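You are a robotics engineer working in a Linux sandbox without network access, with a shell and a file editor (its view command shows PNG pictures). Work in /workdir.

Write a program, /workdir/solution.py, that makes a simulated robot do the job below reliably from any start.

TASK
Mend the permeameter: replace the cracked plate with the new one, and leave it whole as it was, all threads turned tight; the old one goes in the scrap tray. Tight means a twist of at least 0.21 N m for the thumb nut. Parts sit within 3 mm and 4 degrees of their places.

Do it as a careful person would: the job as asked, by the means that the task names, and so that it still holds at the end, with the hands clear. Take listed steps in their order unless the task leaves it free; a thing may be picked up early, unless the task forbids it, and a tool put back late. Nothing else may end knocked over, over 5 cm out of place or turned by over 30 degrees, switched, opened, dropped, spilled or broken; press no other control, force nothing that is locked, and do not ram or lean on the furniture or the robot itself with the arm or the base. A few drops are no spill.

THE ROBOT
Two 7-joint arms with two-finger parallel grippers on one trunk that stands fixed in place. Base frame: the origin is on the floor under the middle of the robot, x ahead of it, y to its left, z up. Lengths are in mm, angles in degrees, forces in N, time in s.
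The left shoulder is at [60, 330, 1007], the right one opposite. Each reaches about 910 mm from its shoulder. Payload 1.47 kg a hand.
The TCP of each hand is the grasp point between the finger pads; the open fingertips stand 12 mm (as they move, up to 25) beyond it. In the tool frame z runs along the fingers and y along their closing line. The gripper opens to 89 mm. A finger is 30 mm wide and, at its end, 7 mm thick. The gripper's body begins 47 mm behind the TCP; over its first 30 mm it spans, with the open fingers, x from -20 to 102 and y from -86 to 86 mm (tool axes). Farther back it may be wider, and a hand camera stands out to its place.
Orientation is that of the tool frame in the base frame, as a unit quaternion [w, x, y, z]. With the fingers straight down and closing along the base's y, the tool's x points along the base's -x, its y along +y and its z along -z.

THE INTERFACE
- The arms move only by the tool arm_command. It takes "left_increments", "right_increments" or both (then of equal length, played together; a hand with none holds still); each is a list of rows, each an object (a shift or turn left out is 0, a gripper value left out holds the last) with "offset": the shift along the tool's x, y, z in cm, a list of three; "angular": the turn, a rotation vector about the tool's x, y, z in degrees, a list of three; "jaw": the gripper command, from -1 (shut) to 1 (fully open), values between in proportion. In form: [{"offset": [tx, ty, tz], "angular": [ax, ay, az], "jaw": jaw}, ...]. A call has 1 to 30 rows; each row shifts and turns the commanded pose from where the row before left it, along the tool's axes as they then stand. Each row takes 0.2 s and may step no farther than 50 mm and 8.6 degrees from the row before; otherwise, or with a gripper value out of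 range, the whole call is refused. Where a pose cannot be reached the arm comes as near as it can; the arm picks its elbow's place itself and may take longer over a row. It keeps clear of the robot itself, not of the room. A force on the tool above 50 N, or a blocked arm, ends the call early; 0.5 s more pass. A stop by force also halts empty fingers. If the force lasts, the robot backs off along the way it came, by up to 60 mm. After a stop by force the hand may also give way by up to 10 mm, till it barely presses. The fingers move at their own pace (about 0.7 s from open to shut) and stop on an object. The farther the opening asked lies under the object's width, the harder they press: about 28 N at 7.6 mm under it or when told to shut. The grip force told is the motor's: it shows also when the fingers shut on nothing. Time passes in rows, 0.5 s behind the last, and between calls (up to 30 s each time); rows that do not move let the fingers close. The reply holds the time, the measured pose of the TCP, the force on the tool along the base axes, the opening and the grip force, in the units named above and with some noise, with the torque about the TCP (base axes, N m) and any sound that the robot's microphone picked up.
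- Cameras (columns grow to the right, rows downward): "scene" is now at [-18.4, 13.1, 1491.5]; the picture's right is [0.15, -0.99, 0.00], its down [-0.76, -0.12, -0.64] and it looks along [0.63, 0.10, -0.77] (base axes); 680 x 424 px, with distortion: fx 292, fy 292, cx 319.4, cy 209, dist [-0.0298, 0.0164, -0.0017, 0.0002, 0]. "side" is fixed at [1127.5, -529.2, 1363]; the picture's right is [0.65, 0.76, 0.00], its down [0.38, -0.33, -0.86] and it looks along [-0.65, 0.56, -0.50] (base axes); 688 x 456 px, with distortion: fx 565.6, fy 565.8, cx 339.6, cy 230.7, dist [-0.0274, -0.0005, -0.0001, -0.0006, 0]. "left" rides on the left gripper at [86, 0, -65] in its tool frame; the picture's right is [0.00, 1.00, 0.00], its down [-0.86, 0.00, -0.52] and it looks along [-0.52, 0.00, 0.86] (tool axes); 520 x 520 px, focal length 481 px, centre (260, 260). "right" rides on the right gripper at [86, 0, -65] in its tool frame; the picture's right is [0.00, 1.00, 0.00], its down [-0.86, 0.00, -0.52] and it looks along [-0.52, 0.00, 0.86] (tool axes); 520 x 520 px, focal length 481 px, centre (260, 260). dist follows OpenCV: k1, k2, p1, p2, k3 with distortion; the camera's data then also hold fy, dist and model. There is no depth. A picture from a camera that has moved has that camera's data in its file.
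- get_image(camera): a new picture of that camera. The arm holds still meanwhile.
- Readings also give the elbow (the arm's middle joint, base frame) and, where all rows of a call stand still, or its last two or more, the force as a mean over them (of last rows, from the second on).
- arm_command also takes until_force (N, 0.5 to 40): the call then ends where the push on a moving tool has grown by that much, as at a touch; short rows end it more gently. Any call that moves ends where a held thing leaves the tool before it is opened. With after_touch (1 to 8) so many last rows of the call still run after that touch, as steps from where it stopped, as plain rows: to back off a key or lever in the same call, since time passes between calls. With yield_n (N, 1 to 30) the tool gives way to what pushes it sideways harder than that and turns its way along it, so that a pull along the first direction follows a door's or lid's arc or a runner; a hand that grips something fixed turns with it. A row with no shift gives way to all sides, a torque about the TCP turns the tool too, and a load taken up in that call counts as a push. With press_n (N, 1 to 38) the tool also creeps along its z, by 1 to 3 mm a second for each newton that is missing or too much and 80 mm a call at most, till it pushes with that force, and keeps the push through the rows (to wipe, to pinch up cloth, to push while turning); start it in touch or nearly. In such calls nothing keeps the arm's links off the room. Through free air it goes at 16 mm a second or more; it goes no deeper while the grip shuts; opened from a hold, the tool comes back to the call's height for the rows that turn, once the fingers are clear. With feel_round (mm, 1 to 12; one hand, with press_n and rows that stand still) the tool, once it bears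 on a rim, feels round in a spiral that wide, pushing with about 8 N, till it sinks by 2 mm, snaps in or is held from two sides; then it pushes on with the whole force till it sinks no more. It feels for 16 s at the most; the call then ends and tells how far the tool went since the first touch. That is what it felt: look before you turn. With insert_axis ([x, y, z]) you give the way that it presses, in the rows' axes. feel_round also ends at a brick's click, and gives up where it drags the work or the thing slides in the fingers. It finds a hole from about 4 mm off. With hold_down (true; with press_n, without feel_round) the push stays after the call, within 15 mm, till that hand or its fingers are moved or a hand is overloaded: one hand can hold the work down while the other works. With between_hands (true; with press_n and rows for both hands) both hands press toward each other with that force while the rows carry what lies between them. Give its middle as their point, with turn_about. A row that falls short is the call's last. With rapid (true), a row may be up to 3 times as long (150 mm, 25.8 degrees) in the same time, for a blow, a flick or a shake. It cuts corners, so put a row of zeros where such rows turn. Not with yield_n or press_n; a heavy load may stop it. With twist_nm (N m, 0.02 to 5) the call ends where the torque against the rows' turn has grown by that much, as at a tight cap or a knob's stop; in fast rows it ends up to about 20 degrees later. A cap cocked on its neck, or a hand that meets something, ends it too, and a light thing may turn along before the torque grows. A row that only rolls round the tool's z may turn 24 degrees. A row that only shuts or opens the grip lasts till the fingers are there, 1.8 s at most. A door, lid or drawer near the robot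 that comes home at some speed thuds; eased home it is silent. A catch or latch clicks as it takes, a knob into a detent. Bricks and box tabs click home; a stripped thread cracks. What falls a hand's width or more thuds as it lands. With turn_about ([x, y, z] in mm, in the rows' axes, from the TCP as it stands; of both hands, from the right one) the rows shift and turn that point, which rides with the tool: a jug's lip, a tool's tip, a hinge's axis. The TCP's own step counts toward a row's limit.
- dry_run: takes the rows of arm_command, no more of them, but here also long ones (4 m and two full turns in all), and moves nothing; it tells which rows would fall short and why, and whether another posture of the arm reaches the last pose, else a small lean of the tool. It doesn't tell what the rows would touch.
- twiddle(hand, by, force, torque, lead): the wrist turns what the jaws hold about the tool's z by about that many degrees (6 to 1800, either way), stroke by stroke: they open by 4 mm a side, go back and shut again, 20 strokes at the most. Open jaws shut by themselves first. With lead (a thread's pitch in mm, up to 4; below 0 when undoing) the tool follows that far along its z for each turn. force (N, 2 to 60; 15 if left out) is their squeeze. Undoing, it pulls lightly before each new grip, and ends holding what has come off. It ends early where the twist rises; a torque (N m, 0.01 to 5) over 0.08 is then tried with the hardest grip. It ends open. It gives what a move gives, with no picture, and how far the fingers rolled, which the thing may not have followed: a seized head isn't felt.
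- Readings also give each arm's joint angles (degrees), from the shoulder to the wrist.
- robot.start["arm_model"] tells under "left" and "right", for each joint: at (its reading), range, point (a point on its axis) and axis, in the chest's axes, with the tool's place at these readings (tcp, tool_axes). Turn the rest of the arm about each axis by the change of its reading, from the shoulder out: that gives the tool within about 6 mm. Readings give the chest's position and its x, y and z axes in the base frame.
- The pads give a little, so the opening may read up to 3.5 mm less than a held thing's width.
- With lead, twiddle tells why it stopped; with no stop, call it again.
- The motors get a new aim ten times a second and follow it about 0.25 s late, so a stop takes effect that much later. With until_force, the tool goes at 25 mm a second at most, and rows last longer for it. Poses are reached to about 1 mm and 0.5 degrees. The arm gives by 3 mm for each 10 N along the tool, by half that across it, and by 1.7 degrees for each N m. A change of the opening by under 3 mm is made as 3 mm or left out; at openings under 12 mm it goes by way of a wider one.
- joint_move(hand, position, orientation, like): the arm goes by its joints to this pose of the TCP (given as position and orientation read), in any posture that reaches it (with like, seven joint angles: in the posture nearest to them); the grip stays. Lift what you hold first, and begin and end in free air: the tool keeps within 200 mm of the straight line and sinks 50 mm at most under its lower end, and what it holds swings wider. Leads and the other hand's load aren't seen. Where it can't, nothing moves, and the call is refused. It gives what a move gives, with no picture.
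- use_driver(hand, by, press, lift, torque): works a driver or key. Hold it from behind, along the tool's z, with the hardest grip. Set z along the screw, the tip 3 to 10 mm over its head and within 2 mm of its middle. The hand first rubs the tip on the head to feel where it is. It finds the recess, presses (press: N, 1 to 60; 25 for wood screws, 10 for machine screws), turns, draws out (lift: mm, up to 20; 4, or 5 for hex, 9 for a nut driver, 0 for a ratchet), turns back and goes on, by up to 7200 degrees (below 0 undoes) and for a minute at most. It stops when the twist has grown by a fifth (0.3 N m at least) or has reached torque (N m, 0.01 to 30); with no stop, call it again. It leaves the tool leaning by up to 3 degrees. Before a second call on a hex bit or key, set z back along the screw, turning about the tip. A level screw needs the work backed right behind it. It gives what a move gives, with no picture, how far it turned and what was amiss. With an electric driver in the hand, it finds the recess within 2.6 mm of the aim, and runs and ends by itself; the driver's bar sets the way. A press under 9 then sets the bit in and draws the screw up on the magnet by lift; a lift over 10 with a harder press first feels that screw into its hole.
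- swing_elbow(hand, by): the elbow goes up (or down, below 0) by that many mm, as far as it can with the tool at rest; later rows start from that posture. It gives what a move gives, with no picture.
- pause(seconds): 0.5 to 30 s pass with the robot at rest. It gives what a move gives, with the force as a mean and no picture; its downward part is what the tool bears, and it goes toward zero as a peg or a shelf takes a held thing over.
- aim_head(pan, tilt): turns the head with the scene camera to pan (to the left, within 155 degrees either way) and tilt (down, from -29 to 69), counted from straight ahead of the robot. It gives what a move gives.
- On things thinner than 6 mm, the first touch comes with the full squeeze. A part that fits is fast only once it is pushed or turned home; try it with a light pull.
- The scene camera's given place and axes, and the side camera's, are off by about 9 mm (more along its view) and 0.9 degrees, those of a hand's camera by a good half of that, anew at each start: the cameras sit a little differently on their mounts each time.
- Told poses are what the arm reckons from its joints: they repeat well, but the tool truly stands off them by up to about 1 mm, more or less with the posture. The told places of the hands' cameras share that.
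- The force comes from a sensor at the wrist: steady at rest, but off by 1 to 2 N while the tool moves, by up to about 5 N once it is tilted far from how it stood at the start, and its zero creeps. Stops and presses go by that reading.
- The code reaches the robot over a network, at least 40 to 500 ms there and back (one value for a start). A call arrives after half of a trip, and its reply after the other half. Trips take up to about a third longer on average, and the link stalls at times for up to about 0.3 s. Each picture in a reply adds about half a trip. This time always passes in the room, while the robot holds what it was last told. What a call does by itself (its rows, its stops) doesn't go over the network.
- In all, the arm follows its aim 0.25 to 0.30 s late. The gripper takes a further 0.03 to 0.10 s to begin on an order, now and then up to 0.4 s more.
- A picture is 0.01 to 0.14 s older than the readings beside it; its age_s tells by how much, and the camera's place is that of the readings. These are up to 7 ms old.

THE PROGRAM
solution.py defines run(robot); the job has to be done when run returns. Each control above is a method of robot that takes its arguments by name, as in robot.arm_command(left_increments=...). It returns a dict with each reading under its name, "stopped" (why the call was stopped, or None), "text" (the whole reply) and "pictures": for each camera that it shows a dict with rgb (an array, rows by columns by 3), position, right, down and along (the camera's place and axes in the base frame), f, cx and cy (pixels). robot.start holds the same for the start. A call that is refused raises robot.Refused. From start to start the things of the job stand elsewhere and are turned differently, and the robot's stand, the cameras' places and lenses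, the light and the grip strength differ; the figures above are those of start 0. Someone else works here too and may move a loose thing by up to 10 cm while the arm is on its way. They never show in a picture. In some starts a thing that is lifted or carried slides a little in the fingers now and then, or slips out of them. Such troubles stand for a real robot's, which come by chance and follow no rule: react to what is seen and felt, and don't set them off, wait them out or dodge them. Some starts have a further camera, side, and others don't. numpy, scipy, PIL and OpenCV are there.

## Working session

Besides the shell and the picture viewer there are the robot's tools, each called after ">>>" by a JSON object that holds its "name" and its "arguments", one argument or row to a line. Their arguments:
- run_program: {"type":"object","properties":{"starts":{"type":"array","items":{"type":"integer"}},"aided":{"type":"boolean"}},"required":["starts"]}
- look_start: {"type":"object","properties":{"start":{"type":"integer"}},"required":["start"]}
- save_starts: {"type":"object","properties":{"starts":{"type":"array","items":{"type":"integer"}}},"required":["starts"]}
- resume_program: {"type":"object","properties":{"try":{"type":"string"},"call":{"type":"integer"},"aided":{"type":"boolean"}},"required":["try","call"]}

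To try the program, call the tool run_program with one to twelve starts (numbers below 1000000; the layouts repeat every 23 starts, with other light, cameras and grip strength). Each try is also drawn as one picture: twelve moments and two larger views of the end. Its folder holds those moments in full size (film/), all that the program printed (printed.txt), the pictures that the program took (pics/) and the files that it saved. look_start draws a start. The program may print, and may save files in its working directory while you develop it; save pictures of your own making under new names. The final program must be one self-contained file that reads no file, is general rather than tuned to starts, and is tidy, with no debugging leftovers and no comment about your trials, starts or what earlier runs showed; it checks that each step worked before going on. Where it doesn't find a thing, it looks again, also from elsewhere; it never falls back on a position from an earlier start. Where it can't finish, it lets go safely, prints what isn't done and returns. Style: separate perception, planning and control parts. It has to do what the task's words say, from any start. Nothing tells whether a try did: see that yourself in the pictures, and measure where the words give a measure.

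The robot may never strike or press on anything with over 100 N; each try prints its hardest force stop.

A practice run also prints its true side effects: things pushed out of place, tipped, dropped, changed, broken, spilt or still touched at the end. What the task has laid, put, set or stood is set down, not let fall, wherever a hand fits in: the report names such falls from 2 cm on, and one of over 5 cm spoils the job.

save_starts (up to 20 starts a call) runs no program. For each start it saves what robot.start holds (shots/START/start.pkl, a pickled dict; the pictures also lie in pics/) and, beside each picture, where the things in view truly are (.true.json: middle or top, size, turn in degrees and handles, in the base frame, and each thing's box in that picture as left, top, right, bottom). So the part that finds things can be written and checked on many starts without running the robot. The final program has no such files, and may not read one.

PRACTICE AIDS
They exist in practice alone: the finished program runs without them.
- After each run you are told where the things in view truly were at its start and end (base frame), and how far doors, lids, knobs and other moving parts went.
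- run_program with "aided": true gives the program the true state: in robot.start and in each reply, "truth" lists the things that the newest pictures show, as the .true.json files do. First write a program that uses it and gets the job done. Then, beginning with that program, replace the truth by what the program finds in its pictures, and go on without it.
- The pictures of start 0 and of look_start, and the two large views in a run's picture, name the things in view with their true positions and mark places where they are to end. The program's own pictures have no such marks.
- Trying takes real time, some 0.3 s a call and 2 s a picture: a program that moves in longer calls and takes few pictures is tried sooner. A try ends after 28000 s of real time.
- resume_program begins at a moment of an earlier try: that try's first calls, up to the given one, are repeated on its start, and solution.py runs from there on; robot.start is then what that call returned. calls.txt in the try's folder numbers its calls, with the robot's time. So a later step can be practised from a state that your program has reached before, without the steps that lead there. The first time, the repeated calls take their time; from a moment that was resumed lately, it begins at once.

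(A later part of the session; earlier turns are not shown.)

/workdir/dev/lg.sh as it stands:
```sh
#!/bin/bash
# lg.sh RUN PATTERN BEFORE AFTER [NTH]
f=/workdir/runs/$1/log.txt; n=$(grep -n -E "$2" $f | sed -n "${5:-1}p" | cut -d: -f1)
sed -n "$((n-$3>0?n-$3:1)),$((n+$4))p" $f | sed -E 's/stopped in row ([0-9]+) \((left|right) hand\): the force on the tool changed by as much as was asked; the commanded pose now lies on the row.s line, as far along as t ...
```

```bash
cd /workdir; W=190 dev/lg.sh 035_start12 "dropped on purpose" 0 8 2; echo ...; W=190 dev/lg.sh 035_start12 "has fallen over" 1 26 1
```

```text
##### 614s dropped on purpose
133 616s l 1rows p[635.9 281.4 911.2] F[-0.2 0.4 0. ] Mz 0.01 w 44.5 g 0 J 11,23,-7,70 [follow<move<rise<recover]
134 618s l 3rows p[649.8 211.1 911.5] F[-0.5 0.2 0. ] Mz 0.02 w 44.5 g 0 J 14,28,-4,66 [follow<move<hover<over_seat]
135 619s l jaw p[649.7 211.2 911.4] F[-0.4 0.2 0. ] Mz 0.01 w 44.5 g 0 J 14,28,-4,66 [jaws<over_seat<inspect<recover]
 find_cell #137: cell at [649.6 211.7 739.7] yaw 55.4 tilt 0.0 sup 0.53/248 pur 0.01 ERR [-0.4 -0.1] z -0.3 yaw -0.6 
 find_on_cell #137: cell head at [650.3 212.7 830.9] yaw 58.5 tilt 12.5 sup 0.99/284 pur 0.92 ERR [3.3 0.7] z 13.9 yaw 0.5 ttilt 13 
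138 624s l 8rows p[714.5 274.2 970.3] F[-0.4 0.1 -0.3] Mz 0.01 w 44.5 g 0 J 2,41,5,2 [follow<move<hover<views]
...
 find_fallen #161 (8 pictures, 15 s): cell head at [646.3 211.7 851.7] tilt 13 ERR [-0.7 -0.3 -0.3] ttilt 13
##### 661s the head has fallen over
 plan_rescue left tool tilt 13 width 32 release lean 0 swing [ 2.7 -12.5 0. ] L nan
 plan_rescue left tool tilt 13 width 32 release lean 0 swing [ 2.7 -12.5 0. ] L nan
 plan_rescue right tool tilt 26 width 32 release lean 15 swing [ 15.6 -20.3 0. ] L 15
162 670s l 6rows p[ 629.8 232.7 1029.5] F[ 0. -0.3 -0.3] Mz 0.01 w 44.5 g 0 J -13,23,30,-118 [follow<move<lift_clear<unwind]
163 672s l joint_move {'position': [607.8309274906879, 213.89110764160813, 1099.4885541433036], 'like': [11.966357150996332, 25.0, 0.0, 60.0, 0.0, 95.0, -110.2632461230584], 'orientation': [
164 674s l 7rows p[630.9 207.3 916.1] F[-0.1 0.2 0.7] Mz 0.01 w 44.5 g 0 J 9,17,5,-102 [follow<move<hover<stand_up]
165 675s l jaw p[630.7 207.6 915.8] F[-0.2 0.2 0.2] Mz 0.00 w 44.5 g 0 J 9,17,5,-102 [jaws<stand_up<retrieve<recover]
166 676s l 1rows u5.0 p[630.6 207.6 915.7] F[0. 0.3 0.1] Mz 0.00 w 44.5 g 0 J 9,17,5,-102 [feel<approach<stand_up<retrieve]
167 678s l idle p[630.6 207.6 915.7] F[-0.2 0.1 0.2] Mz 0.01 w 44.5 g 0 J 9,17,5,-102 [trim<stand_up<retrieve<recover]
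168 679s l 1rows p[631.9 208.8 915.9] F[-0.5 0.2 0.4] Mz 0.00 w 44.5 g 0 J 9,17,5,-102 [follow<move<trim<stand_up]
169 680s l idle p[631.8 208.7 915.8] F[-0.4 0.1 0.2] Mz 0.00 w 44.5 g 0 J 9,17,5,-102 [trim<stand_up<retrieve<recover]
170 683s l 13rows u5.0 p[643. 211.1 867.1] F[0.2 0.1 0. ] Mz 0.01 w 44.5 g 0 J 9,23,5,-101 [feel<approach<stand_up<retrieve]
171 685s l jaw p[643. 211. 867.3] F[-0.1 0.1 0.2] Mz 0.11 w 32.0 g 28 J 9,23,5,-101 [jaws<shut_on<stand_up<retrieve]
172 687s l 6rows p[640.9 211. 884.2] F[ 0.1 0.1 -18.2] Mz 0.02 w 32.0 g 28 J 8,21,5,-102 [follow<move<stand_up<retrieve]
173 692s l 30rows p[709.8 161.4 863.5] F[-8.1 1.3 -1.8] Mz 0.02 w 32.0 g 28 J 11,38,6,-99 stops so far: 1, the hardest at 74 N | stopped in row 9 (left hand): the force on the tool passed it
##### 692s the arm was stopped: stopped in row 9 (left hand): the force on the tool passed its limit at 74 N (the readings are from after the stop)
 find_in_hand #175: cell head at [715.5 160.2 827.2] yaw 57.5 tilt 9.0 sup 0.92/269 pur 0.99 ERR [ 2.5 -1.8] z 5.2 yaw 0.5 ttilt 9 held [ 2.9 -0.1 36.6] change [ 2.9 -0.1 0.3]
176 699s l 30rows p[711.2 161. 868.9] F[-7.2 1.5 -1.6] Mz 0.01 w 32.0 g 28 J 10,38,7,-100 stops so far: 2, the hardest at 74 N | stopped in row 3 (left hand): the force on the tool passed it
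##### 699s the arm was stopped: stopped in row 3 (left hand): the force on the tool passed its limit at 66 N (the readings are from after the stop)
 find_in_hand #178: cell head at [716.9 159.6 832.2] yaw 57.5 tilt 8.8 sup 0.95/270 pur 0.99 ERR [ 2.9 -2.4] z 4.2 yaw 0.5 ttilt 9 held [ 2.8 -0.1 36.9] change [-0.1 -0. 0.4]
179 703s l 21rows p[713.3 160.8 860.6] F[-2.6 0.4 -4.1] Mz 0.02 w 32.0 g 28 J 10,38,7,-99 stops so far: 3, the hardest at 74 N | stopped in row 3 (left hand): the force on the tool passed it
##### 703s the arm was stopped: stopped in row 3 (left hand): the force on the tool passed its limit at 57 N (the readings are from after the stop)
```

```bash
cd /workdir; for s in 13 21 14; do echo == $s; grep -E "find_fallen|plan_rescue.*tool|let_go<put_down|find_cell" runs/035_start$s/log.txt | sed -E 's/F\[.*//' | cut -c1-150 | sed -n 4,28p; done
```

```text
== 13
      find_cell #94: cell at [663.9 161.3 739.7] yaw 78.7 tilt 0.0 sup 1.00/213 pur 0.96  ERR [-0.1 -0.1] z -0.3 yaw -0.3 
      find_fallen #118 (8 pictures, 12 s): thumb nut at [698.8  61.5 747.9] tilt 178 ERR [-0.2  0.5 -0.1] ttilt 180
      plan_rescue left tool tilt 2 width 31 release lean 60 swing [ 0.9  1.6 -0. ] L nan
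      plan_rescue left tool tilt 2 width 31 release lean 60 swing [ 0.9  1.6 -0. ] L nan
134 570s l jaw  p[660.  459.2 766.3] 
      find_fallen #160 (8 pictures, 5 s): thumb nut at [672.2 429.5 747.9] tilt 178
      plan_rescue left tool tilt 2 width 31 release lean 60 swing [-0.   1.8  0. ] L 180
      plan_rescue left tool tilt 2 width 31 release lean 60 swing [-0.   1.8  0. ] L 180
178 657s l jaw  p[660.4 459.5 767.8] 
      find_fallen #204 (8 pictures, 5 s): thumb nut at [675.  424.8 747.7] tilt 179
      plan_rescue left tool tilt 1 width 31 release lean 60 swing [-0.2  1.4  0. ] L 180
      plan_rescue left tool tilt 1 width 31 release lean 60 swing [-0.2  1.4  0. ] L 180
220 740s l jaw  p[660.6 459.5 766.9] 
      find_fallen #246 (8 pictures, 6 s): thumb nut at [670.1 435.6 747.7] tilt 178
      plan_rescue left tool tilt 2 width 31 release lean 60 swing [-0.5  1.6  0. ] L 180
      plan_rescue left tool tilt 2 width 31 release lean 60 swing [-0.5  1.6  0. ] L 180
267 828s l jaw  p[660.3 458.7 767. ] 
      find_fallen #293 (8 pictures, 5 s): thumb nut at [668.2 438.  747.9] tilt 178
      plan_rescue left tool tilt 2 width 31 release lean 60 swing [-0.1  1.5  0. ] L 180
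      plan_rescue left tool tilt 2 width 31 release lean 60 swing [-0.1  1.5  0. ] L 180
309 911s l jaw  p[661.3 460.2 769.3] 
      find_fallen #335 (8 pictures, 5 s): thumb nut at [673.4 424.1 747.9] tilt 178 ERR [ 0.4  0.1 -0.1] ttilt 180
      plan_rescue left tool tilt 2 width 31 release lean 60 swing [-0.   1.9  0. ] L 180
      plan_rescue left tool tilt 2 width 31 release lean 60 swing [-0.   1.9  0. ] L 180
356 999s l jaw  p[660.8 459.5 767.2] 
== 21
      find_cell #93: cell at [680.9 179.5 738.6] yaw 138.0 tilt 0.0 sup 0.98/203 pur 0.96  ERR [-0.2 -0.6] z -1.4 yaw -0.0 
      find_fallen #117 (8 pictures, 6 s): thumb nut at [665.9  97.7 752.9] tilt 90 ERR [-1.1 -0.3 -2.1] ttilt 90
      plan_rescue left tool tilt 21 width 31 release lean 60 swing [ 12.5 -16.5   0. ] L 90
      plan_rescue left tool tilt 21 width 31 release lean 60 swing [ 12.5 -16.5   0. ] L 90
      plan_rescue right tool tilt 21 width 31 release lean 60 swing [ 12.5 -16.5   0. ] L 90
      find_cell #139: cell at [680.9 179.6 738.6] yaw 138.0 tilt 0.0 sup 0.99/204 pur 0.96  ERR [-0.3 -0.5] z -1.4 yaw 0.0 
      find_fallen #163 (8 pictures, 7 s): thumb nut at [518.5 132.9 746.6] tilt 178 ERR [-0.5 -1.1 -1.4] ttilt 180
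      plan_rescue left tool tilt 2 width 31 release lean 60 swing [ 0.8  1.8 -0. ] L 180
      plan_rescue left tool tilt 2 width 31 release lean 60 swing [ 0.8  1.8 -0. ] L 180
      plan_rescue right tool tilt 2 width 31 release lean 60 swing [ 0.8  1.8 -0. ] L 180
181 642s l jaw  p[567.8 416.9 766.7] 
      find_fallen #207 (8 pictures, 6 s): thumb nut at [592.5 401.7 746.9] tilt 179 ERR [ 0.5 -0.3 -1.1] ttilt 180
      plan_rescue left tool tilt 31 width 31 release lean 60 swing [-4.4 31.   0. ] L 150
      plan_rescue left tool tilt 31 width 31 release lean 60 swing [-4.4 31.   0. ] L 150
225 728s l jaw  p[564.8 418.8 766.2] 
      find_fallen #253 (8 pictures, 11 s): thumb nut at [599.9 402.4 746.3] tilt 179
      plan_rescue left tool tilt 1 width 31 release lean 60 swing [-0.1  0.8  0. ] L 180
      plan_rescue left tool tilt 1 width 31 release lean 60 swing [-0.1  0.8  0. ] L 180
274 820s l jaw  p[568.2 416.6 768.3] 
      find_fallen #302 (8 pictures, 5 s): thumb nut at [597.6 402.6 746.4] tilt 179
      plan_rescue left tool tilt 1 width 31 release lean 60 swing [ 0.2  1.1 -0. ] L 180
      plan_rescue left tool tilt 1 width 31 release lean 60 swing [ 0.2  1.1 -0. ] L 180
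320 907s l jaw  p[567.9 417.2 768.4] 
      find_fallen #348 (8 pictures, 6 s): thumb nut at [600.4 400.  746.5] tilt 178 ERR [ 0.4 -1.  -1.5] ttilt 180
      plan_rescue left tool tilt 2 width 31 release lean 60 swing [-0.1  1.6  0. ] L 180
== 14
      find_cell #96: cell at [627.3 206.5 739.5] yaw 55.1 tilt 0.0 sup 1.00/143 pur 1.00  ERR [-0.7 -0.2] z -0.5 yaw 0.1 
      find_fallen #120 (8 pictures, 8 s): thumb nut at [562.3 251.5 747.1] tilt 1 ERR [ 0.3  0.5 -0.9] ttilt 0
      find_cell #126: cell at [627.8 207.1 739.5] yaw 55.2 tilt 0.0 sup 0.91/227 pur 0.98  ERR [-0.3  0.4] z -0.5 yaw 0.2 
      find_cell #141: cell at [627.7 206.9 739.5] yaw 55.2 tilt 0.0 sup 0.90/277 pur 1.00  ERR [-0.3  0.2] z -0.5 yaw 0.2 
      find_fallen #165 (8 pictures, 11 s): cell head at [692.  186.  759.9] tilt 154 ERR [-0.  -0.  -0.1] ttilt 155
      plan_rescue left tool tilt 13 width 58 release lean 60 swing [13.2 -0.1  0. ] L 150
      plan_rescue left tool tilt 13 width 58 release lean 60 swing [13.2 -0.1  0. ] L 150
183 645s l jaw  p[709.3 112.8 772.8] 
      find_fallen #209 (8 pictures, 10 s): cell head at [762.2 131.9 755.1] tilt 128 ERR [ 0.2 -0.1  0.1] ttilt 129
      plan_rescue left tool tilt 7 width 58 release lean 60 swing [ 4.1 -5.5  0. ] L 135
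      plan_rescue left tool tilt 7 width 58 release lean 60 swing [ 4.1 -5.5  0. ] L 135
230 724s l jaw  p[707.2 111.7 767.3] 
      find_fallen #256 (8 pictures, 11 s): cell head at [766.6 136.8 755.2] tilt 128 ERR [ 0.6 -0.2  0.2] ttilt 129
      plan_rescue left tool tilt 7 width 58 release lean 60 swing [ 0.6 -7.   0. ] L 135
      plan_rescue left tool tilt 7 width 58 release lean 60 swing [ 0.6 -7.   0. ] L 135
277 804s l jaw  p[707.  111.4 767.7] 
      find_fallen #303 (8 pictures, 23 s): cell head at [768.3 137.3 755.2] tilt 128 ERR [0.3 0.3 0.2] ttilt 129
      plan_rescue left tool tilt 7 width 58 release lean 60 swing [ 0.6 -7.   0. ] L 135
      plan_rescue left tool tilt 7 width 58 release lean 60 swing [ 0.6 -7.   0. ] L 135
324 884s l jaw  p[707.3 112.4 767. ] 
      find_cell #330: cell at [627.6 206.9 739.5] yaw 55.2 tilt 0.0 sup 0.95/277 pur 1.00  ERR [-0.5  0.2] z -0.5 yaw 0.2 
      find_fallen #354 (8 pictures, 7 s): cell head at [776.1 142.3 755.3] tilt 128 ERR [0.1 0.3 0.3] ttilt 129
      plan_rescue left tool tilt 7 width 58 release lean 60 swing [ 4.7 -5.2  0. ] L 135
      plan_rescue left tool tilt 7 width 58 release lean 60 swing [ 4.7 -5.2  0. ] L 135
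372 965s l jaw  p[706.7 111.2 767.2] 
```

```bash
cd /workdir; for s in 19 18 17 22 15 16; do echo == $s; grep -E "find_fallen|plan_rescue" runs/035_start$s/log.txt | cut -c1-130 | uniq | head -9; done; cat dev/f3.py
```

```text
== 19
      find_fallen #123 (8 pictures, 14 s): thumb nut at [596.   23.5 747.5] tilt 0 ERR [ 1.  -0.5 -0.5] ttilt 0
      find_fallen #168 (8 pictures, 10 s): cell head at [563.7 110.7 755.3] tilt 128 ERR [ 0.7 -0.3  0.3] ttilt 129
      plan_rescue left tool tilt 23 width 58 release lean 60 swing [ 0.3 23.2 -0. ] L 105
      plan_rescue right tool tilt 8 width 58 release lean 60 swing [ 0.   8.2 -0. ] L 120
      find_fallen #217 (8 pictures, 10 s): cell head at [575.9 373.4 760.3] tilt 0 ERR [ 0.9  0.4 -0.7] ttilt 0
== 18
      find_fallen #123 (8 pictures, 14 s): thumb nut NONE truth [([570.0, 347.0, 748.0], 0), ([527.0, 364.0, 748.0], 180)] middle 
      find_fallen #147 (6 pictures, 6 s): thumb nut at [526.9 364.4 747.8] tilt 179 ERR [-0.1  0.4 -0.2] ttilt 180
      plan_rescue left tool tilt 31 width 31 release lean 60 swing [-10.7  29.1   0. ] L 150
      plan_rescue right None
      find_fallen #194 (8 pictures, 7 s): thumb nut at [565.2 113.6 747.2] tilt 0 ERR [ 0.2 -0.4 -0.8] ttilt 0
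      find_fallen #239 (8 pictures, 11 s): cell head at [690.6 135.8 764.8] tilt 102 ERR [-0.4 -0.2 -0.2] ttilt 103
      plan_rescue left tool tilt 15 width 58 release lean 60 swing [11.4  9.9 -0. ] L 90
      plan_rescue right tool tilt 19 width 58 release lean 60 swing [  3.2 -19.1   0. ] L 120
      find_fallen #283 (8 pictures, 21 s): cell head at [604.3   6.7 760.3] tilt 0 ERR [ 0.3 -0.3 -0.7] ttilt 0
== 17
      find_fallen #128 (8 pictures, 11 s): thumb nut at [622.2 171.6 766.9] tilt 0 ERR [ 0.2 -0.4  0.9] ttilt 0
      plan_rescue left tool tilt 0 width 31 release lean 0 swing [ 0. -0.  0.] L 0
      plan_rescue right tool tilt 15 width 31 release lean 15 swing [  0.7 -15.    0. ] L 15
      find_fallen #171 (8 pictures, 5 s): thumb nut at [665.  456.8 748.9] tilt 0 ERR [ 1.  -1.2  0.9] ttilt 0
      find_fallen #216 (8 pictures, 19 s): cell head at [600.8 183.4 761.3] tilt 155 ERR [ 0.8 -0.6  1.3] ttilt 155
      plan_rescue left tool tilt 25 width 58 release lean 60 swing [15.  20.3 -0. ] L nan
      plan_rescue right tool tilt 37 width 58 release lean 60 swing [ -5.  -36.5   0. ] L 120
      find_fallen #259 (8 pictures, 36 s): cell head at [600.9 183.6 761.4] tilt 155 ERR [ 0.9 -0.4  1.4] ttilt 155
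      plan_rescue left tool tilt 25 width 58 release lean 60 swing [15.1 20.3 -0. ] L 180
== 22
      find_fallen #121 (8 pictures, 6 s): thumb nut at [633.4  64.2 746.6] tilt 0 ERR [ 1.4  1.2 -1.4] ttilt 0
      find_fallen #166 (8 pictures, 7 s): cell head at [813.8 231.  754.9] tilt 128 ERR [ 0.8  2.  -0.1] ttilt 129
      plan_rescue left None
      plan_rescue right None
      find_fallen #196 (8 pictures, 13 s): cell head at [813.8 231.1 755.1] tilt 128 ERR [0.8 2.1 0.1] ttilt 129
      plan_rescue left None
      plan_rescue right None
      find_fallen #226 (8 pictures, 10 s): cell head at [813.8 231.2 755. ] tilt 128 ERR [ 0.8  2.2 -0. ] ttilt 129
      plan_rescue left None
== 15
      find_fallen #116 (8 pictures, 6 s): thumb nut at [687.3  81.9 746.9] tilt 0 ERR [ 0.3 -0.1 -1.1] ttilt 0
      find_fallen #161 (8 pictures, 16 s): cell head at [499.5 293.6 759.7] tilt 0 ERR [-0.5  0.6 -1.3] ttilt 0
      find_fallen #206 (8 pictures, 4 s): brass soil ring at [588.3 257.5 766.2] tilt 90 ERR [ 0.3  0.5 -0.8] ttilt 90
      plan_rescue left tool tilt 15 width 54 release lean 53 swing [ 6.2 13.6 -0. ] L 105
      plan_rescue right tool tilt 20 width 54 release lean 60 swing [18.2 -8.4  0. ] L 90
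      find_fallen #246 (8 pictures, 3 s): brass soil ring at [580.6 249.  759. ] tilt 0 ERR [ 0.6 -0.  -1. ] ttilt 180
== 16
      find_fallen #124 (8 pictures, 12 s): thumb nut at [748.4 120.8 745.7] tilt 0 ERR [-0.6 -0.2 -2.3] ttilt 0
      find_fallen #218 (8 pictures, 3 s): brass soil ring NONE truth [([923.0, 181.0, 767.0], 90)] middle [708.3 183.3 738. ]
      find_fallen #240 (6 pictures, 2 s): brass soil ring NONE truth [([923.0, 181.0, 767.0], 90)] middle [640. 100. 738.]
      find_fallen #260 (6 pictures, 2 s): brass soil ring at [922.8 180.7 764.8] tilt 89 ERR [-0.2 -0.3 -2.2] ttilt 90
      plan_rescue left None
      plan_rescue right None
      find_fallen #290 (8 pictures, 2 s): brass soil ring NONE truth [([923.0, 181.0, 767.0], 90)] middle [708.3 183.3 738. ]
      find_fallen #312 (6 pictures, 2 s): brass soil ring NONE truth [([923.0, 181.0, 767.0], 90)] middle [640. 100. 738.]
      find_fallen #332 (6 pictures, 5 s): brass soil ring at [922.9 180.7 764.7] tilt 89 ERR [-0.1 -0.3 -2.3] ttilt 90
# offline replay of find_fallen: f3.py RUN:n RUN:n ...
import sys,time
sys.argv,args=sys.argv[:1],sys.argv[1:]
exec(open('/workdir/dev/show.py').read().split("if __name__")[0])
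NAMES={'thumb nut':'thumb nut','head':'cell head','soil ring':'brass soil ring','cracked plate':'cracked plate','new plate':'new plate'}
def load(run,n):
    ps,name,middle,old=pickle.load(open(f'{run}/f{n:03d}.pkl','rb'));pics=[]
    for m,screens in ps:
        p=pic(run,m);p.screens=[(pl,[Prism(*q) for q in qs]) for pl,qs in screens];pics.append(p)
    b=Bench();part=next(p for p in b.stack+b.loose if p.name==name);level=middle[2]
    if os.path.exists(f'{run}/g{n:03d}.pkl'): solids=[(pl,[Prism(*q) for q in qs]) for pl,qs in pickle.load(open(f'{run}/g{n:03d}.pkl','rb'))[0]]
    else: solids=pics[0].screens[1:]
    return pics,part,middle,solids,(lambda pts:min(pts[:,2].min()-level,gaps(pts,solids).min()))
if __name__=='__main__':
  for a in args:
    r,n=a.split(':');run='/workdir/runs/'+r;pics,part,middle,solids,gap=load(run,int(n))
    t0=time.time();out=find_fallen(pics,part,middle,gap)
    ts=[t for p in pics[::-1] for t in p.truth or [] if t['name']==NAMES[part.name]]
    if out is None: print(a,part.name,'NONE',[(t['centre'],t['tilt']) for t in ts[:2]],middle);continue
    c=apply(out,{'thumb nut':8,'head':21}.get(part.name,part.waist)*UP);t=min(ts,key=lambda t:span(t['centre'],c)) if ts else dict(centre=c*0,tilt=None)
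    print(a,part.name,'tilt %.0f true %s'%(np.degrees(np.arccos(out[2,2])),t['tilt']),'err',c-t['centre'],'gap %.1f'%gap(apply(out,corners_of(part.all_round.prisms))),'%.0fs'%(time.time()-t0),flush=True)
```

```bash
cd /workdir; ls; wc -l src/*; cat build.sh
```

```text
build.sh
dev
pics
runs
shots
solution.py
src
src_v0
src_v1
src_v2
src_v3
src_v4
src_v5
src_v6
src_v7
src_v8
src_v8pre
src_v9
start0
view
   96 src/p1_geom.py
  166 src/p2_model.py
  426 src/p3_see.py
  424 src/p4_plan.py
  253 src/p5_control.py
  488 src/p6_job.py
   88 src/x_arm.py
 1941 total
#!/bin/bash
# build.sh [final]
cd /workdir
out=""
for f in src/p[1-9]_*.py; do [ -n "$out" ] && printf '\n\n'; cat $f | sed -e '/./,$!d'; out=1; done > /tmp/sol.py
if [ "$1" != final ]; then cat dev/wrap.py >> /tmp/sol.py; [ -n "$1" ] && cat "$1" >> /tmp/sol.py; fi
python -m py_compile /tmp/sol.py && cp /tmp/sol.py solution.py && wc -l solution.py
```

```bash
cd /workdir; cat src/p6*
```

```text
# ======================================================================
# THE JOB
# ======================================================================

TRIES = 6
LOOSE = 1.3     # how far over the head the nuts stand before they are tightened


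class Job:
    """The steps of the repair. Each goes by what is seen, so that it can be begun again after a mishap."""

    def __init__(self, robot):
        self.link, self.bench = Link(robot), Bench()
        self.hands = {side: Hand(self.link, side, self.bench) for side in SHOULDER}
        self.main = self.active = self.hands["left"]    # the hand that works on the cell, and the one now at work

    def steps(self):
        bench = self.bench
        return ([("find the cell, the new plate and the scrap tray", self.survey, ()),
                 ("slide the cell within reach", self.draw_near, ())]
                + [(f"take off the {part.name}", self.take_off, (part,)) for part in (*bench.nuts, bench.head, bench.ring)]
                + [("put the cracked plate in the scrap tray", self.scrap, (bench.old_plate,))]
                + [(f"put on the {part.name}", self.put_on, (part,)) for part in (bench.new_plate, bench.ring, bench.head, *bench.nuts)]
                + [("tighten the thumb nuts", self.clamp, ())])

    def attempt(self, step, *parts):
        for done in range(TRIES):
            try:
                if done:
                    self.recover(*parts)
                step(*parts)
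                return True
            except Mishap as mishap:
                print(f"  {mishap}")
        return False

    def recover(self, part=None):
        """Empty the hand, and see whether the part has ended up on the cell or on the bench."""
        hand = self.active
        hand.aim = hand.pose
        if not hand.load and hand.read("gripper_force") > 5:
            hand.jaws(hand.opening + 14)
        if hand.strained:
            hand.unwind(hand.aim)
        if hand.load:
            hand.check_hold()
            self.park(hand)
        hand.rise()
        if part and (part in self.bench.stack or span(part.place[:3, 3], self.bench.cell.place[:3, 3]) < SEARCH_REACH):
            self.inspect(part)
        if part in self.bench.loose:
            self.retrieve(part)

    def stand_down(self):
        """Let go safely, if need be on whatever is right below the hand, and take the arms out of the way."""
        self.attempt(self.recover)
        if self.active.load:
            with suppress(Mishap):
                self.active.feel(at_height(self.active.aim, self.bench.level), 2.0)
                self.active.let_go()
        for hand in self.hands.values():
            self.attempt(hand.rest)

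    def use(self, hand):
        if hand is not self.active:
            self.active.rest()
            self.active = hand
        return hand

    def hand_for(self, part, point):
        """The hand to work at a point: the main one, unless the other has to lean much less."""
        return min(self.hands.values(), key=lambda hand: (lean_needed(hand.side, part, point) + 10 * (hand is not self.main),
                                                          span(point, SHOULDER[hand.side])))

    # ------------------------------------------------------------------ looking

    def clues(self, part):
        """Rough places for a thing: where it was, then from the head's camera, then from high over the bench."""
        bench, middle = self.bench, np.array([650.0, 0.0, self.bench.level])
        if part.place is not None:
            yield part.place
        for pan in (0, 25, -25):
            self.active.rest()
            picture = self.link.look_from_head(pan)
            picture.screens += bench.screens(part)
            yield from (place for _, place in blobs(picture, part.shape, bench.level, middle, 500) if bench.may_lie(place[:3, 3]))
        for side, heading in itertools.product(SHOULDER, (-20, 10, -45)):
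            point = at_height(pose(SHOULDER[side] + 650 * direction(heading if side == "left" else -heading)), bench.level)[:3, 3]
            for picture in self.views(self.hands[side], [view_pose(side, point, bench.level, 440, 180)], part):
                yield from (place for _, place in blobs(picture, part.shape, bench.level, point, 300) if bench.may_lie(place[:3, 3]))

    def look_for(self, hand, sought):
        """A picture in which the other known things are marked."""
        picture = hand.look()
        picture.screens += self.bench.screens(sought)
        if sought is not self.bench.cell:
            picture.screens.append(self.bench.cell_solid())
        return picture

    def views(self, hand, tools, sought):
        """Pictures from those of the poses that are safe and that the arm reaches."""
        for tool in (tool for tool in tools if tool is not None and self.bench.may_hover(tool)):
            try:
                self.use(hand).hover(tool)
            except OutOfReach:
                continue
            yield self.look_for(hand, sought)

    def sight(self, hand, picture, part, expected):
        """Note where the picture shows a thing on the bench; tells whether it does."""
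        bench, depth = self.bench, 0.3 if hand.calibrated else 12
        place = find(picture, part.shape, bench.standing(part, expected), SEARCH_REACH, depth, lambda point: bench.may_stand(part, point))
        if place is not None:
            part.place = bench.standing(part, place)
        return place is not None

    def search(self, part, dropped=False):
        """Note where a thing stands. One that may have been dropped is seen from all round; if it has fallen over, gives its pose."""
        bench = self.bench
        for clue in self.clues(part):
            foot = at_height(clue, bench.level)[:3, 3]
            point = foot + part.shape.level * UP
            outlooks = ((320, 180), (380, 120), (380, 240)) if clue is part.place else ((300, 180),)
            tools = {hand: [view_pose(side, point, bench.level, *outlook) for outlook in outlooks] for side, hand in self.hands.items()}
            hand = min(tools, key=lambda h: (tools[h][0] is None, span(point, SHOULDER[h.side]) - 200 * h.calibrated))
            pictures, doubtful = self.views(hand, tools[hand], part), False
            if dropped:
                pictures = [*pictures, *self.views(hand, views_all_round(hand.side, point, bench.level, hand.roll > 180), part)]
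                hand.strained |= bool(pictures)
                place = find_fallen(pictures, part, foot, partial(bench.gap, part)) if pictures else None
                if place is not None and not bench.stands(part, place):
                    return place
                clue, doubtful = (clue, True) if place is None else (upright(place[:3, 3], yaw_of(place)), False)
            if any(self.sight(hand, picture, part, clue) and (not doubtful or bench.may_lie(part.place[:3, 3])) for picture in pictures):
                return None
        raise Mishap(f"the {part.name} is nowhere to be seen")

    def calibrate(self, hand, part):
        """Find how the camera sits on the hand, by looking at a thing from all round; gives the pictures."""
        pictures, places, hand.mount = [], [], np.eye(4)
        tools = views_all_round(hand.side, apply(part.place, part.shape.level * UP), self.bench.level, hand.roll > 180)
        for picture in self.views(hand, tools, part):
            place = find(picture, part.shape, part.place, 60, 12)
            if place is not None:
                pictures.append(picture)
                places.append(place)
        fit = calibrate(pictures, places, part.shape) if len(pictures) >= 3 else None
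        if fit is None or fit.support < 0.75:
            self.search(part)
            raise Mishap(f"the views of the {part.name} did not agree")
        hand.mount, part.place, hand.calibrated = fit.mount, fit.place, True
        return pictures

    def correct_height(self, hand, part, error):
        """What the camera took for a thing's height was low by this much; so the camera sits higher on the hand."""
        hand.mount = inverse(CAMERA) @ shifted(CAMERA @ hand.mount, [0, 0, -error])
        part.place = shifted(part.place, error * UP)

    def over_seat(self, part):
        """Hover over a part's seat and take the cell's place anew; gives the picture."""
        bench, hand = self.bench, self.use(self.main)
        others = [p for p in bench.stack if p is not part]
        stacks = [others + [part], others][::1 if part in bench.stack else -1]
        for _ in range(3):
            hand.hover(bench.plan_cell(hand.side, part, bench.seat_of(part)[:3, 3]))
            hand.jaws(part.opening)
            picture = hand.look()
            picture.screens += bench.screens(part)
            before, place = bench.cell.place, find_cell(picture, stacks, bench.cell.place)
            if place is None:
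                bench.cell.shape = cell_shape(stacks[0])
                self.search(bench.cell)
                self.use(hand)
            else:
                bench.cell.place = at_height(place, bench.level)
            if place is not None and span(place[:3, 3], before[:3, 3]) < 15:
                picture.screens.append((bench.cell.place, cell_shape(others).prisms))
                return picture
        raise Mishap("the cell could not be made out")

    def inspect(self, part):
        """See whether a part is on the cell, and note it; tells whether it sits in its seat. One that leans much counts as loose."""
        bench, picture = self.bench, self.over_seat(part)
        place = find_on_cell(picture, part, bench.seat_of(part))
        loose = place is None or tilt_of(place) > 12
        here, there = (bench.loose, bench.stack) if loose else (bench.stack, bench.loose)
        if part in there:
            there.remove(part)
            here.append(part)
        if loose:
            part.place = bench.cell.place if part.place is None else part.place
            return False
        part.place, error = place, inverse(bench.seat_of(part)) @ place
        return np.linalg.norm(error[:2, 3]) < 2.2 and abs(error[2, 3]) < 2.2 and tilt_of(error) < 3

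    def height_of(self, nut):
        """How far a nut is seen to stand over its seat."""
        self.inspect(nut)
        if nut not in self.bench.stack:
            raise Mishap("the thumb nut is not on its post")
        return nut.place[2, 3] - self.bench.seat_of(nut)[2, 3]

    # ------------------------------------------------------------------ moving things about the bench

    def line_up(self, hand, part, leans):
        """Bring the hand close over a part on the bench, looking at it from high up and again from there; gives hold and pose."""
        looks = 0
        for _ in range(7):
            plan = self.bench.plan_grip(hand.side, part, leans)
            if plan is None:
                raise Mishap(f"the {part.name} lies where this hand can't grip it")
            if looks == 2:
                return plan
            self.use(hand).hover(plan[1])
            if looks:
                hand.move(shifted(plan[1], 55 * UP), 20.0)
            before = part.place
            if self.sight(hand, self.look_for(hand, part), part, before):
                looks = looks + 1 if span(before[:3, 3], part.place[:3, 3]) < (30, 6)[looks] else 0
            else:
                self.search(part)
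                looks = int(looks == 0 and span(before[:3, 3], part.place[:3, 3]) < 30)
        raise Mishap(f"the {part.name} does not stay where it is seen")

    def pick(self, hand, part, leans):
        """Grip a part on the bench, lift it a little and see that it is held well."""
        if not hand.calibrated:
            self.calibrate(hand, part)
            self.correct_height(hand, part, self.bench.standing(part, part.place)[2, 3] - part.place[2, 3])
        hand.jaws(part.opening)
        held, tool = self.line_up(hand, part, leans)
        hand.grasp(part, tool, 0.0)
        self.bench.loose.remove(part)
        hand.load, hand.held, gripped = part, held, hand.aim
        hand.move(shifted(gripped, 12 * UP), 4.0)
        if hand.check_hold() > 3:
            hand.put_down(gripped)
            raise Mishap(f"the {part.name} was not held well")

    def park(self, hand, taker=None):
        plan = self.bench.plan_parking(hand.side, hand.load, hand.held, (taker or hand).side)
        if plan is None:
            raise Mishap(f"there is no room to put the {hand.load.name} down")
        try:
            hand.carry(plan[0])
            hand.put_down(plan[0])
        except Mishap:
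            self.bench.rule_out(plan[1])
            raise

    def stand_up(self, part, place):
        """Grip a part as it lies or leans, and set it down upright."""
        plans = {hand: self.bench.plan_rescue(hand.side, part, place) for hand in (self.active, *self.hands.values())}
        hand = next((hand for hand, plan in plans.items() if plan), None)
        if hand is None:
            raise Mishap(f"the {part.name} lies where no hand can grip it")
        tool, width, held = plans[hand]
        self.use(hand).hover(backed_off(tool))
        hand.jaws(width + PLAY)
        hand.approach(backed_off(tool))
        hand.trim(backed_off(tool))
        hand.approach(tool)
        hand.shut_on(part, width)
        self.bench.loose.remove(part)
        hand.load, hand.held = part, held
        hand.move(raised_to(hand.side, tool, tool[2, 3] + 20), 4.0)
        self.park(hand, self.main)

    def retrieve(self, part):
        """Find a part after a mishap, and stand it up if need be."""
        for _ in range(4):
            place = self.search(part, dropped=True)
            if place is None:
                return
            print(f"  the {part.name} has fallen over")
            self.stand_up(part, place)
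        raise Mishap(f"the {part.name} does not stay upright")

    def fetch(self, hand, part, leans):
        """Get a part from the bench into this hand; one that lies badly for that is first put down elsewhere."""
        if self.bench.plan_grip(hand.side, part, leans) is None:
            helpers = (self.hand_for(part, part.place[:3, 3]), *self.hands.values())
            helper = next((each for each in helpers if self.bench.plan_grip(each.side, part, LEANS)), None)
            if helper is None:
                self.stand_up(part, part.place)
            else:
                self.pick(self.use(helper), part, LEANS)
                self.park(helper, hand)
        self.pick(self.use(hand), part, leans)

    # ------------------------------------------------------------------ work on the cell

    def grip_on_cell(self, part):
        """The pose in which to grip a part where it was last seen on the cell."""
        return self.bench.plan_cell(self.main.side, part, part.place[:3, 3])

    def slide(self, goal):
        """Slide the whole cell by the bar of its head, taking a little of its weight."""
        bench, hand = self.bench, self.main
        if not self.inspect(bench.head):
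            raise Mishap("the head is not in its seat")
        hand.grasp(bench.head, self.grip_on_cell(bench.head), 0.0)
        end = goal @ inverse(bench.cell.place) @ hand.aim
        hand.move(shifted(hand.aim, 2.5 * UP), 1.0)
        hand.move(shifted(end, 2.5 * UP), 2.0)
        for _ in range(3):
            hand.move(shifted(hand.aim, 0.7 * (end - hand.pose)[:3, 3] * [1, 1, 0]), 1.0)
        hand.move(at_height(hand.aim, end[2, 3]), 1.0)
        hand.jaws(bench.head.opening)
        bench.cell.place = goal
        self.inspect(bench.head)

    def turn(self, nut, by, torque):
        """Turn a nut that has just been looked at; tells why that ended early, if it did."""
        self.main.approach(self.grip_on_cell(nut))
        return self.main.twiddle(nut, self.bench.seat_of(nut)[:3, 3], by, torque)

    def take_out(self, part):
        """Lift a part off the cell, straight up till it is clear of what guides it."""
        bench, hand = self.bench, self.main
        self.inspect(part)
        if part not in bench.stack:
            raise Mishap(f"the {part.name} is not on the cell")
        if part.shape is not NUT:
            hand.grasp(part, self.grip_on_cell(part), bench.level + BASE_TOP - part.place[2, 3])
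        elif "come off" in self.turn(part, -4500, UNDO):
            hand.shut_on(part)
        else:
            raise Mishap("the thumb nut has not come off its thread")
        gripped = hand.aim
        clear = bench.level + part.entry + 9 + nominal_hold(part)[2, 3]
        if hand.feel(raised_to(hand.side, gripped, max(clear, gripped[2, 3])), 2.0, 10.0) and hand.grips:
            hand.move(gripped, 2.0)
            raise Mishap(f"the {part.name} sticks")
        bench.stack.remove(part)
        hand.load, hand.held = part, nominal_hold(part)
        hand.check_hold()

    def insert(self, part):
        """Lower the held part into its seat; a nut only as far as the start of its thread."""
        bench, hand = self.bench, self.main
        seat = shifted(bench.seat_of(part), THREAD_TRAVEL * UP * (part.shape is NUT))
        entry = at_height(seat, bench.level + part.entry + 4)
        hand.carry(bench.plan_cell(hand.side, part, entry[:3, 3], hand.held))
        hand.check_hold()
        if tilt_of(hand.held) > 2:
            raise Mishap(f"the {part.name} sits askew in the fingers")
        above = bench.plan_cell(hand.side, part, entry[:3, 3], hand.held)
        hand.approach(above)
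        hand.trim(above)
        if not hand.ease_in(shifted(above, (seat - entry)[:3, 3])):
            hand.feel(above, 2.0, 10.0)
            raise Mishap(f"the {part.name} does not go down into its seat")
        bench.loose.remove(hand.let_go())
        bench.stack.append(part)
        part.place = seat

    def settle(self, part):
        """Tells whether a part sits in its seat; a nut is first turned till it stands just clear of the head."""
        if part.shape is not NUT:
            return self.inspect(part)
        for _ in range(7):
            excess = self.height_of(part) - LOOSE
            if abs(excess) < 0.8:
                return True
            self.turn(part, 360 * excess / PITCH, SNUG if excess > 0 else UNDO)
        return False

    def tighten(self, nut, torque):
        """Turn a nut till a fresh grip no longer moves it. Hard turns are kept short, or they might wind the cell round."""
        for _ in range(6):
            self.height_of(nut)
            if "torque asked" in self.turn(nut, 150 if torque > SNUG else 900, torque) and self.link.readings["fingers rolled"] < 60:
                return
        raise Mishap("a thumb nut has not become tight")

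    # ------------------------------------------------------------------ the steps

    def survey(self):
        bench, cell = self.bench, self.bench.cell
        for hand in self.hands.values():
            if not hand.resting:
                hand.move(aloft(hand.side, hand.aim, SHOULDER[hand.side][2] - 80))
                hand.rest()
        overview, middle = self.link.look_from_head(0), np.array([650.0, 0.0, bench.level])
        rough = {part: next(iter(blobs(overview, part.shape, bench.level, middle, 500)), (0, None)) for part in (cell, *bench.loose)}
        if cell.place is None:
            cell.place = rough[cell][1]
            self.search(cell)
        self.main = max(self.hands.values(), key=lambda hand: nut_slack(hand.side, cell.place))
        hand = self.use(self.main)
        hand.jaws(WIDE_OPEN)
        pictures = self.calibrate(hand, cell)
        hand.jaws(bench.head.opening)
        tool = bench.plan_cell(hand.side, bench.head, apply(cell.place, bench.head.seat))
        tool = at_height(tool, cell.place[2, 3] + bench.head.seat[2] + HEAD_DISC_TOP + fingertip(hand.opening))
        hand.hover(tool)
        error = hand.touch_down(tool, 6.0)
        hand.rise()
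        if abs(error) > 4.5:
            raise Mishap("the cell is not as high as it seemed")
        self.correct_height(hand, cell, error)
        bench.level = cell.place[2, 3]
        for picture in pictures:
            picture.camera = picture.told @ hand.mount
        if rough[cell][1] is not None and span(rough[cell][1][:3, 3], cell.place[:3, 3]) < 80:
            overview.camera = overview.told = shifted(overview.camera, cell.place[:3, 3] - rough[cell][1][:3, 3])
        for part in bench.loose:
            found = [find_whole(picture, part.shape, cell.place, 400) for picture in pictures]
            found += [place for score, place in blobs(overview, part.shape, bench.level, middle, 500, 1) if score > 0.6]
            part.place = next((at_height(place, bench.level) for place in found if place is not None), None)
            if part.place is None:
                self.search(part)
        bench.chart(pictures, overview)

    def draw_near(self):
        if nut_slack(self.main.side, self.bench.cell.place) < LEAST_SLACK:
            self.slide(drawn_near(self.main.side, self.bench.cell.place))
            if nut_slack(self.main.side, self.bench.cell.place) < LEAST_SLACK:
                raise Mishap("the cell is still too far off")

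    def take_off(self, part):
        if part in self.bench.stack:
            self.take_out(part)
            self.park(self.main)

    def scrap(self, plate):
        bench = self.bench
        self.search(bench.tray)
        if plate in bench.stack or not bench.in_tray(plate.place[:3, 3]):
            point = bench.tray.place[:3, 3]
            hand = self.hand_for(plate, point)
            lean = lean_needed(hand.side, plate, point)
            if plate in bench.stack:
                self.take_out(plate)
                if hand is not self.main or lean > 12:
                    self.park(self.main, hand)
            if not hand.load:
                self.fetch(hand, plate, [angle for angle in LEANS if angle >= min(lean, LEANS[-1])])
            plan = bench.plan_scrap(hand.side, hand.held)
            if plan is None:
                raise Mishap("the scrap tray is out of this hand's reach")
            hand.carry(plan[1])
            hand.put_down(plan[1])
            self.search(bench.tray)
            self.search(plate)
        if not bench.in_tray(plate.place[:3, 3]):
            raise Mishap("the cracked plate is not in the scrap tray")
        bench.loose.remove(plate)

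    def put_on(self, part):
        if part in self.bench.stack:
            if self.settle(part):
                return
            self.take_out(part)
            self.park(self.main)
        self.over_seat(part)
        self.fetch(self.main, part, [0])
        self.insert(part)
        if not self.settle(part):
            raise Mishap(f"the {part.name} does not sit in its seat")

    def clamp(self):
        """Tighten the nuts by turns, since one tightened alone tips the head and jams the other."""
        first, second = sorted(self.bench.nuts, key=lambda nut: nut.place[2, 3])
        self.put_on(first)
        self.put_on(second)
        self.tighten(second, SNUG)
        self.height_of(second)
        self.turn(second, -120, UNDO)
        self.tighten(first, SNUG)
        for nut in (second, first) * 2:
            self.tighten(nut, TIGHT)
        if max(abs(self.height_of(nut)) for nut in (first, second)) > 1.8:
            raise Mishap("the head is not clamped level")


def run(robot):
    job = Job(robot)
    steps = job.steps()
    while steps:
        what, step, parts = steps[0]
        print(what)
        if not job.attempt(step, *parts):
            break
        steps.pop(0)
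    job.stand_down()
    print("Not done: " + "; ".join(what for what, _, _ in steps) if steps else "The permeameter is mended.")
```

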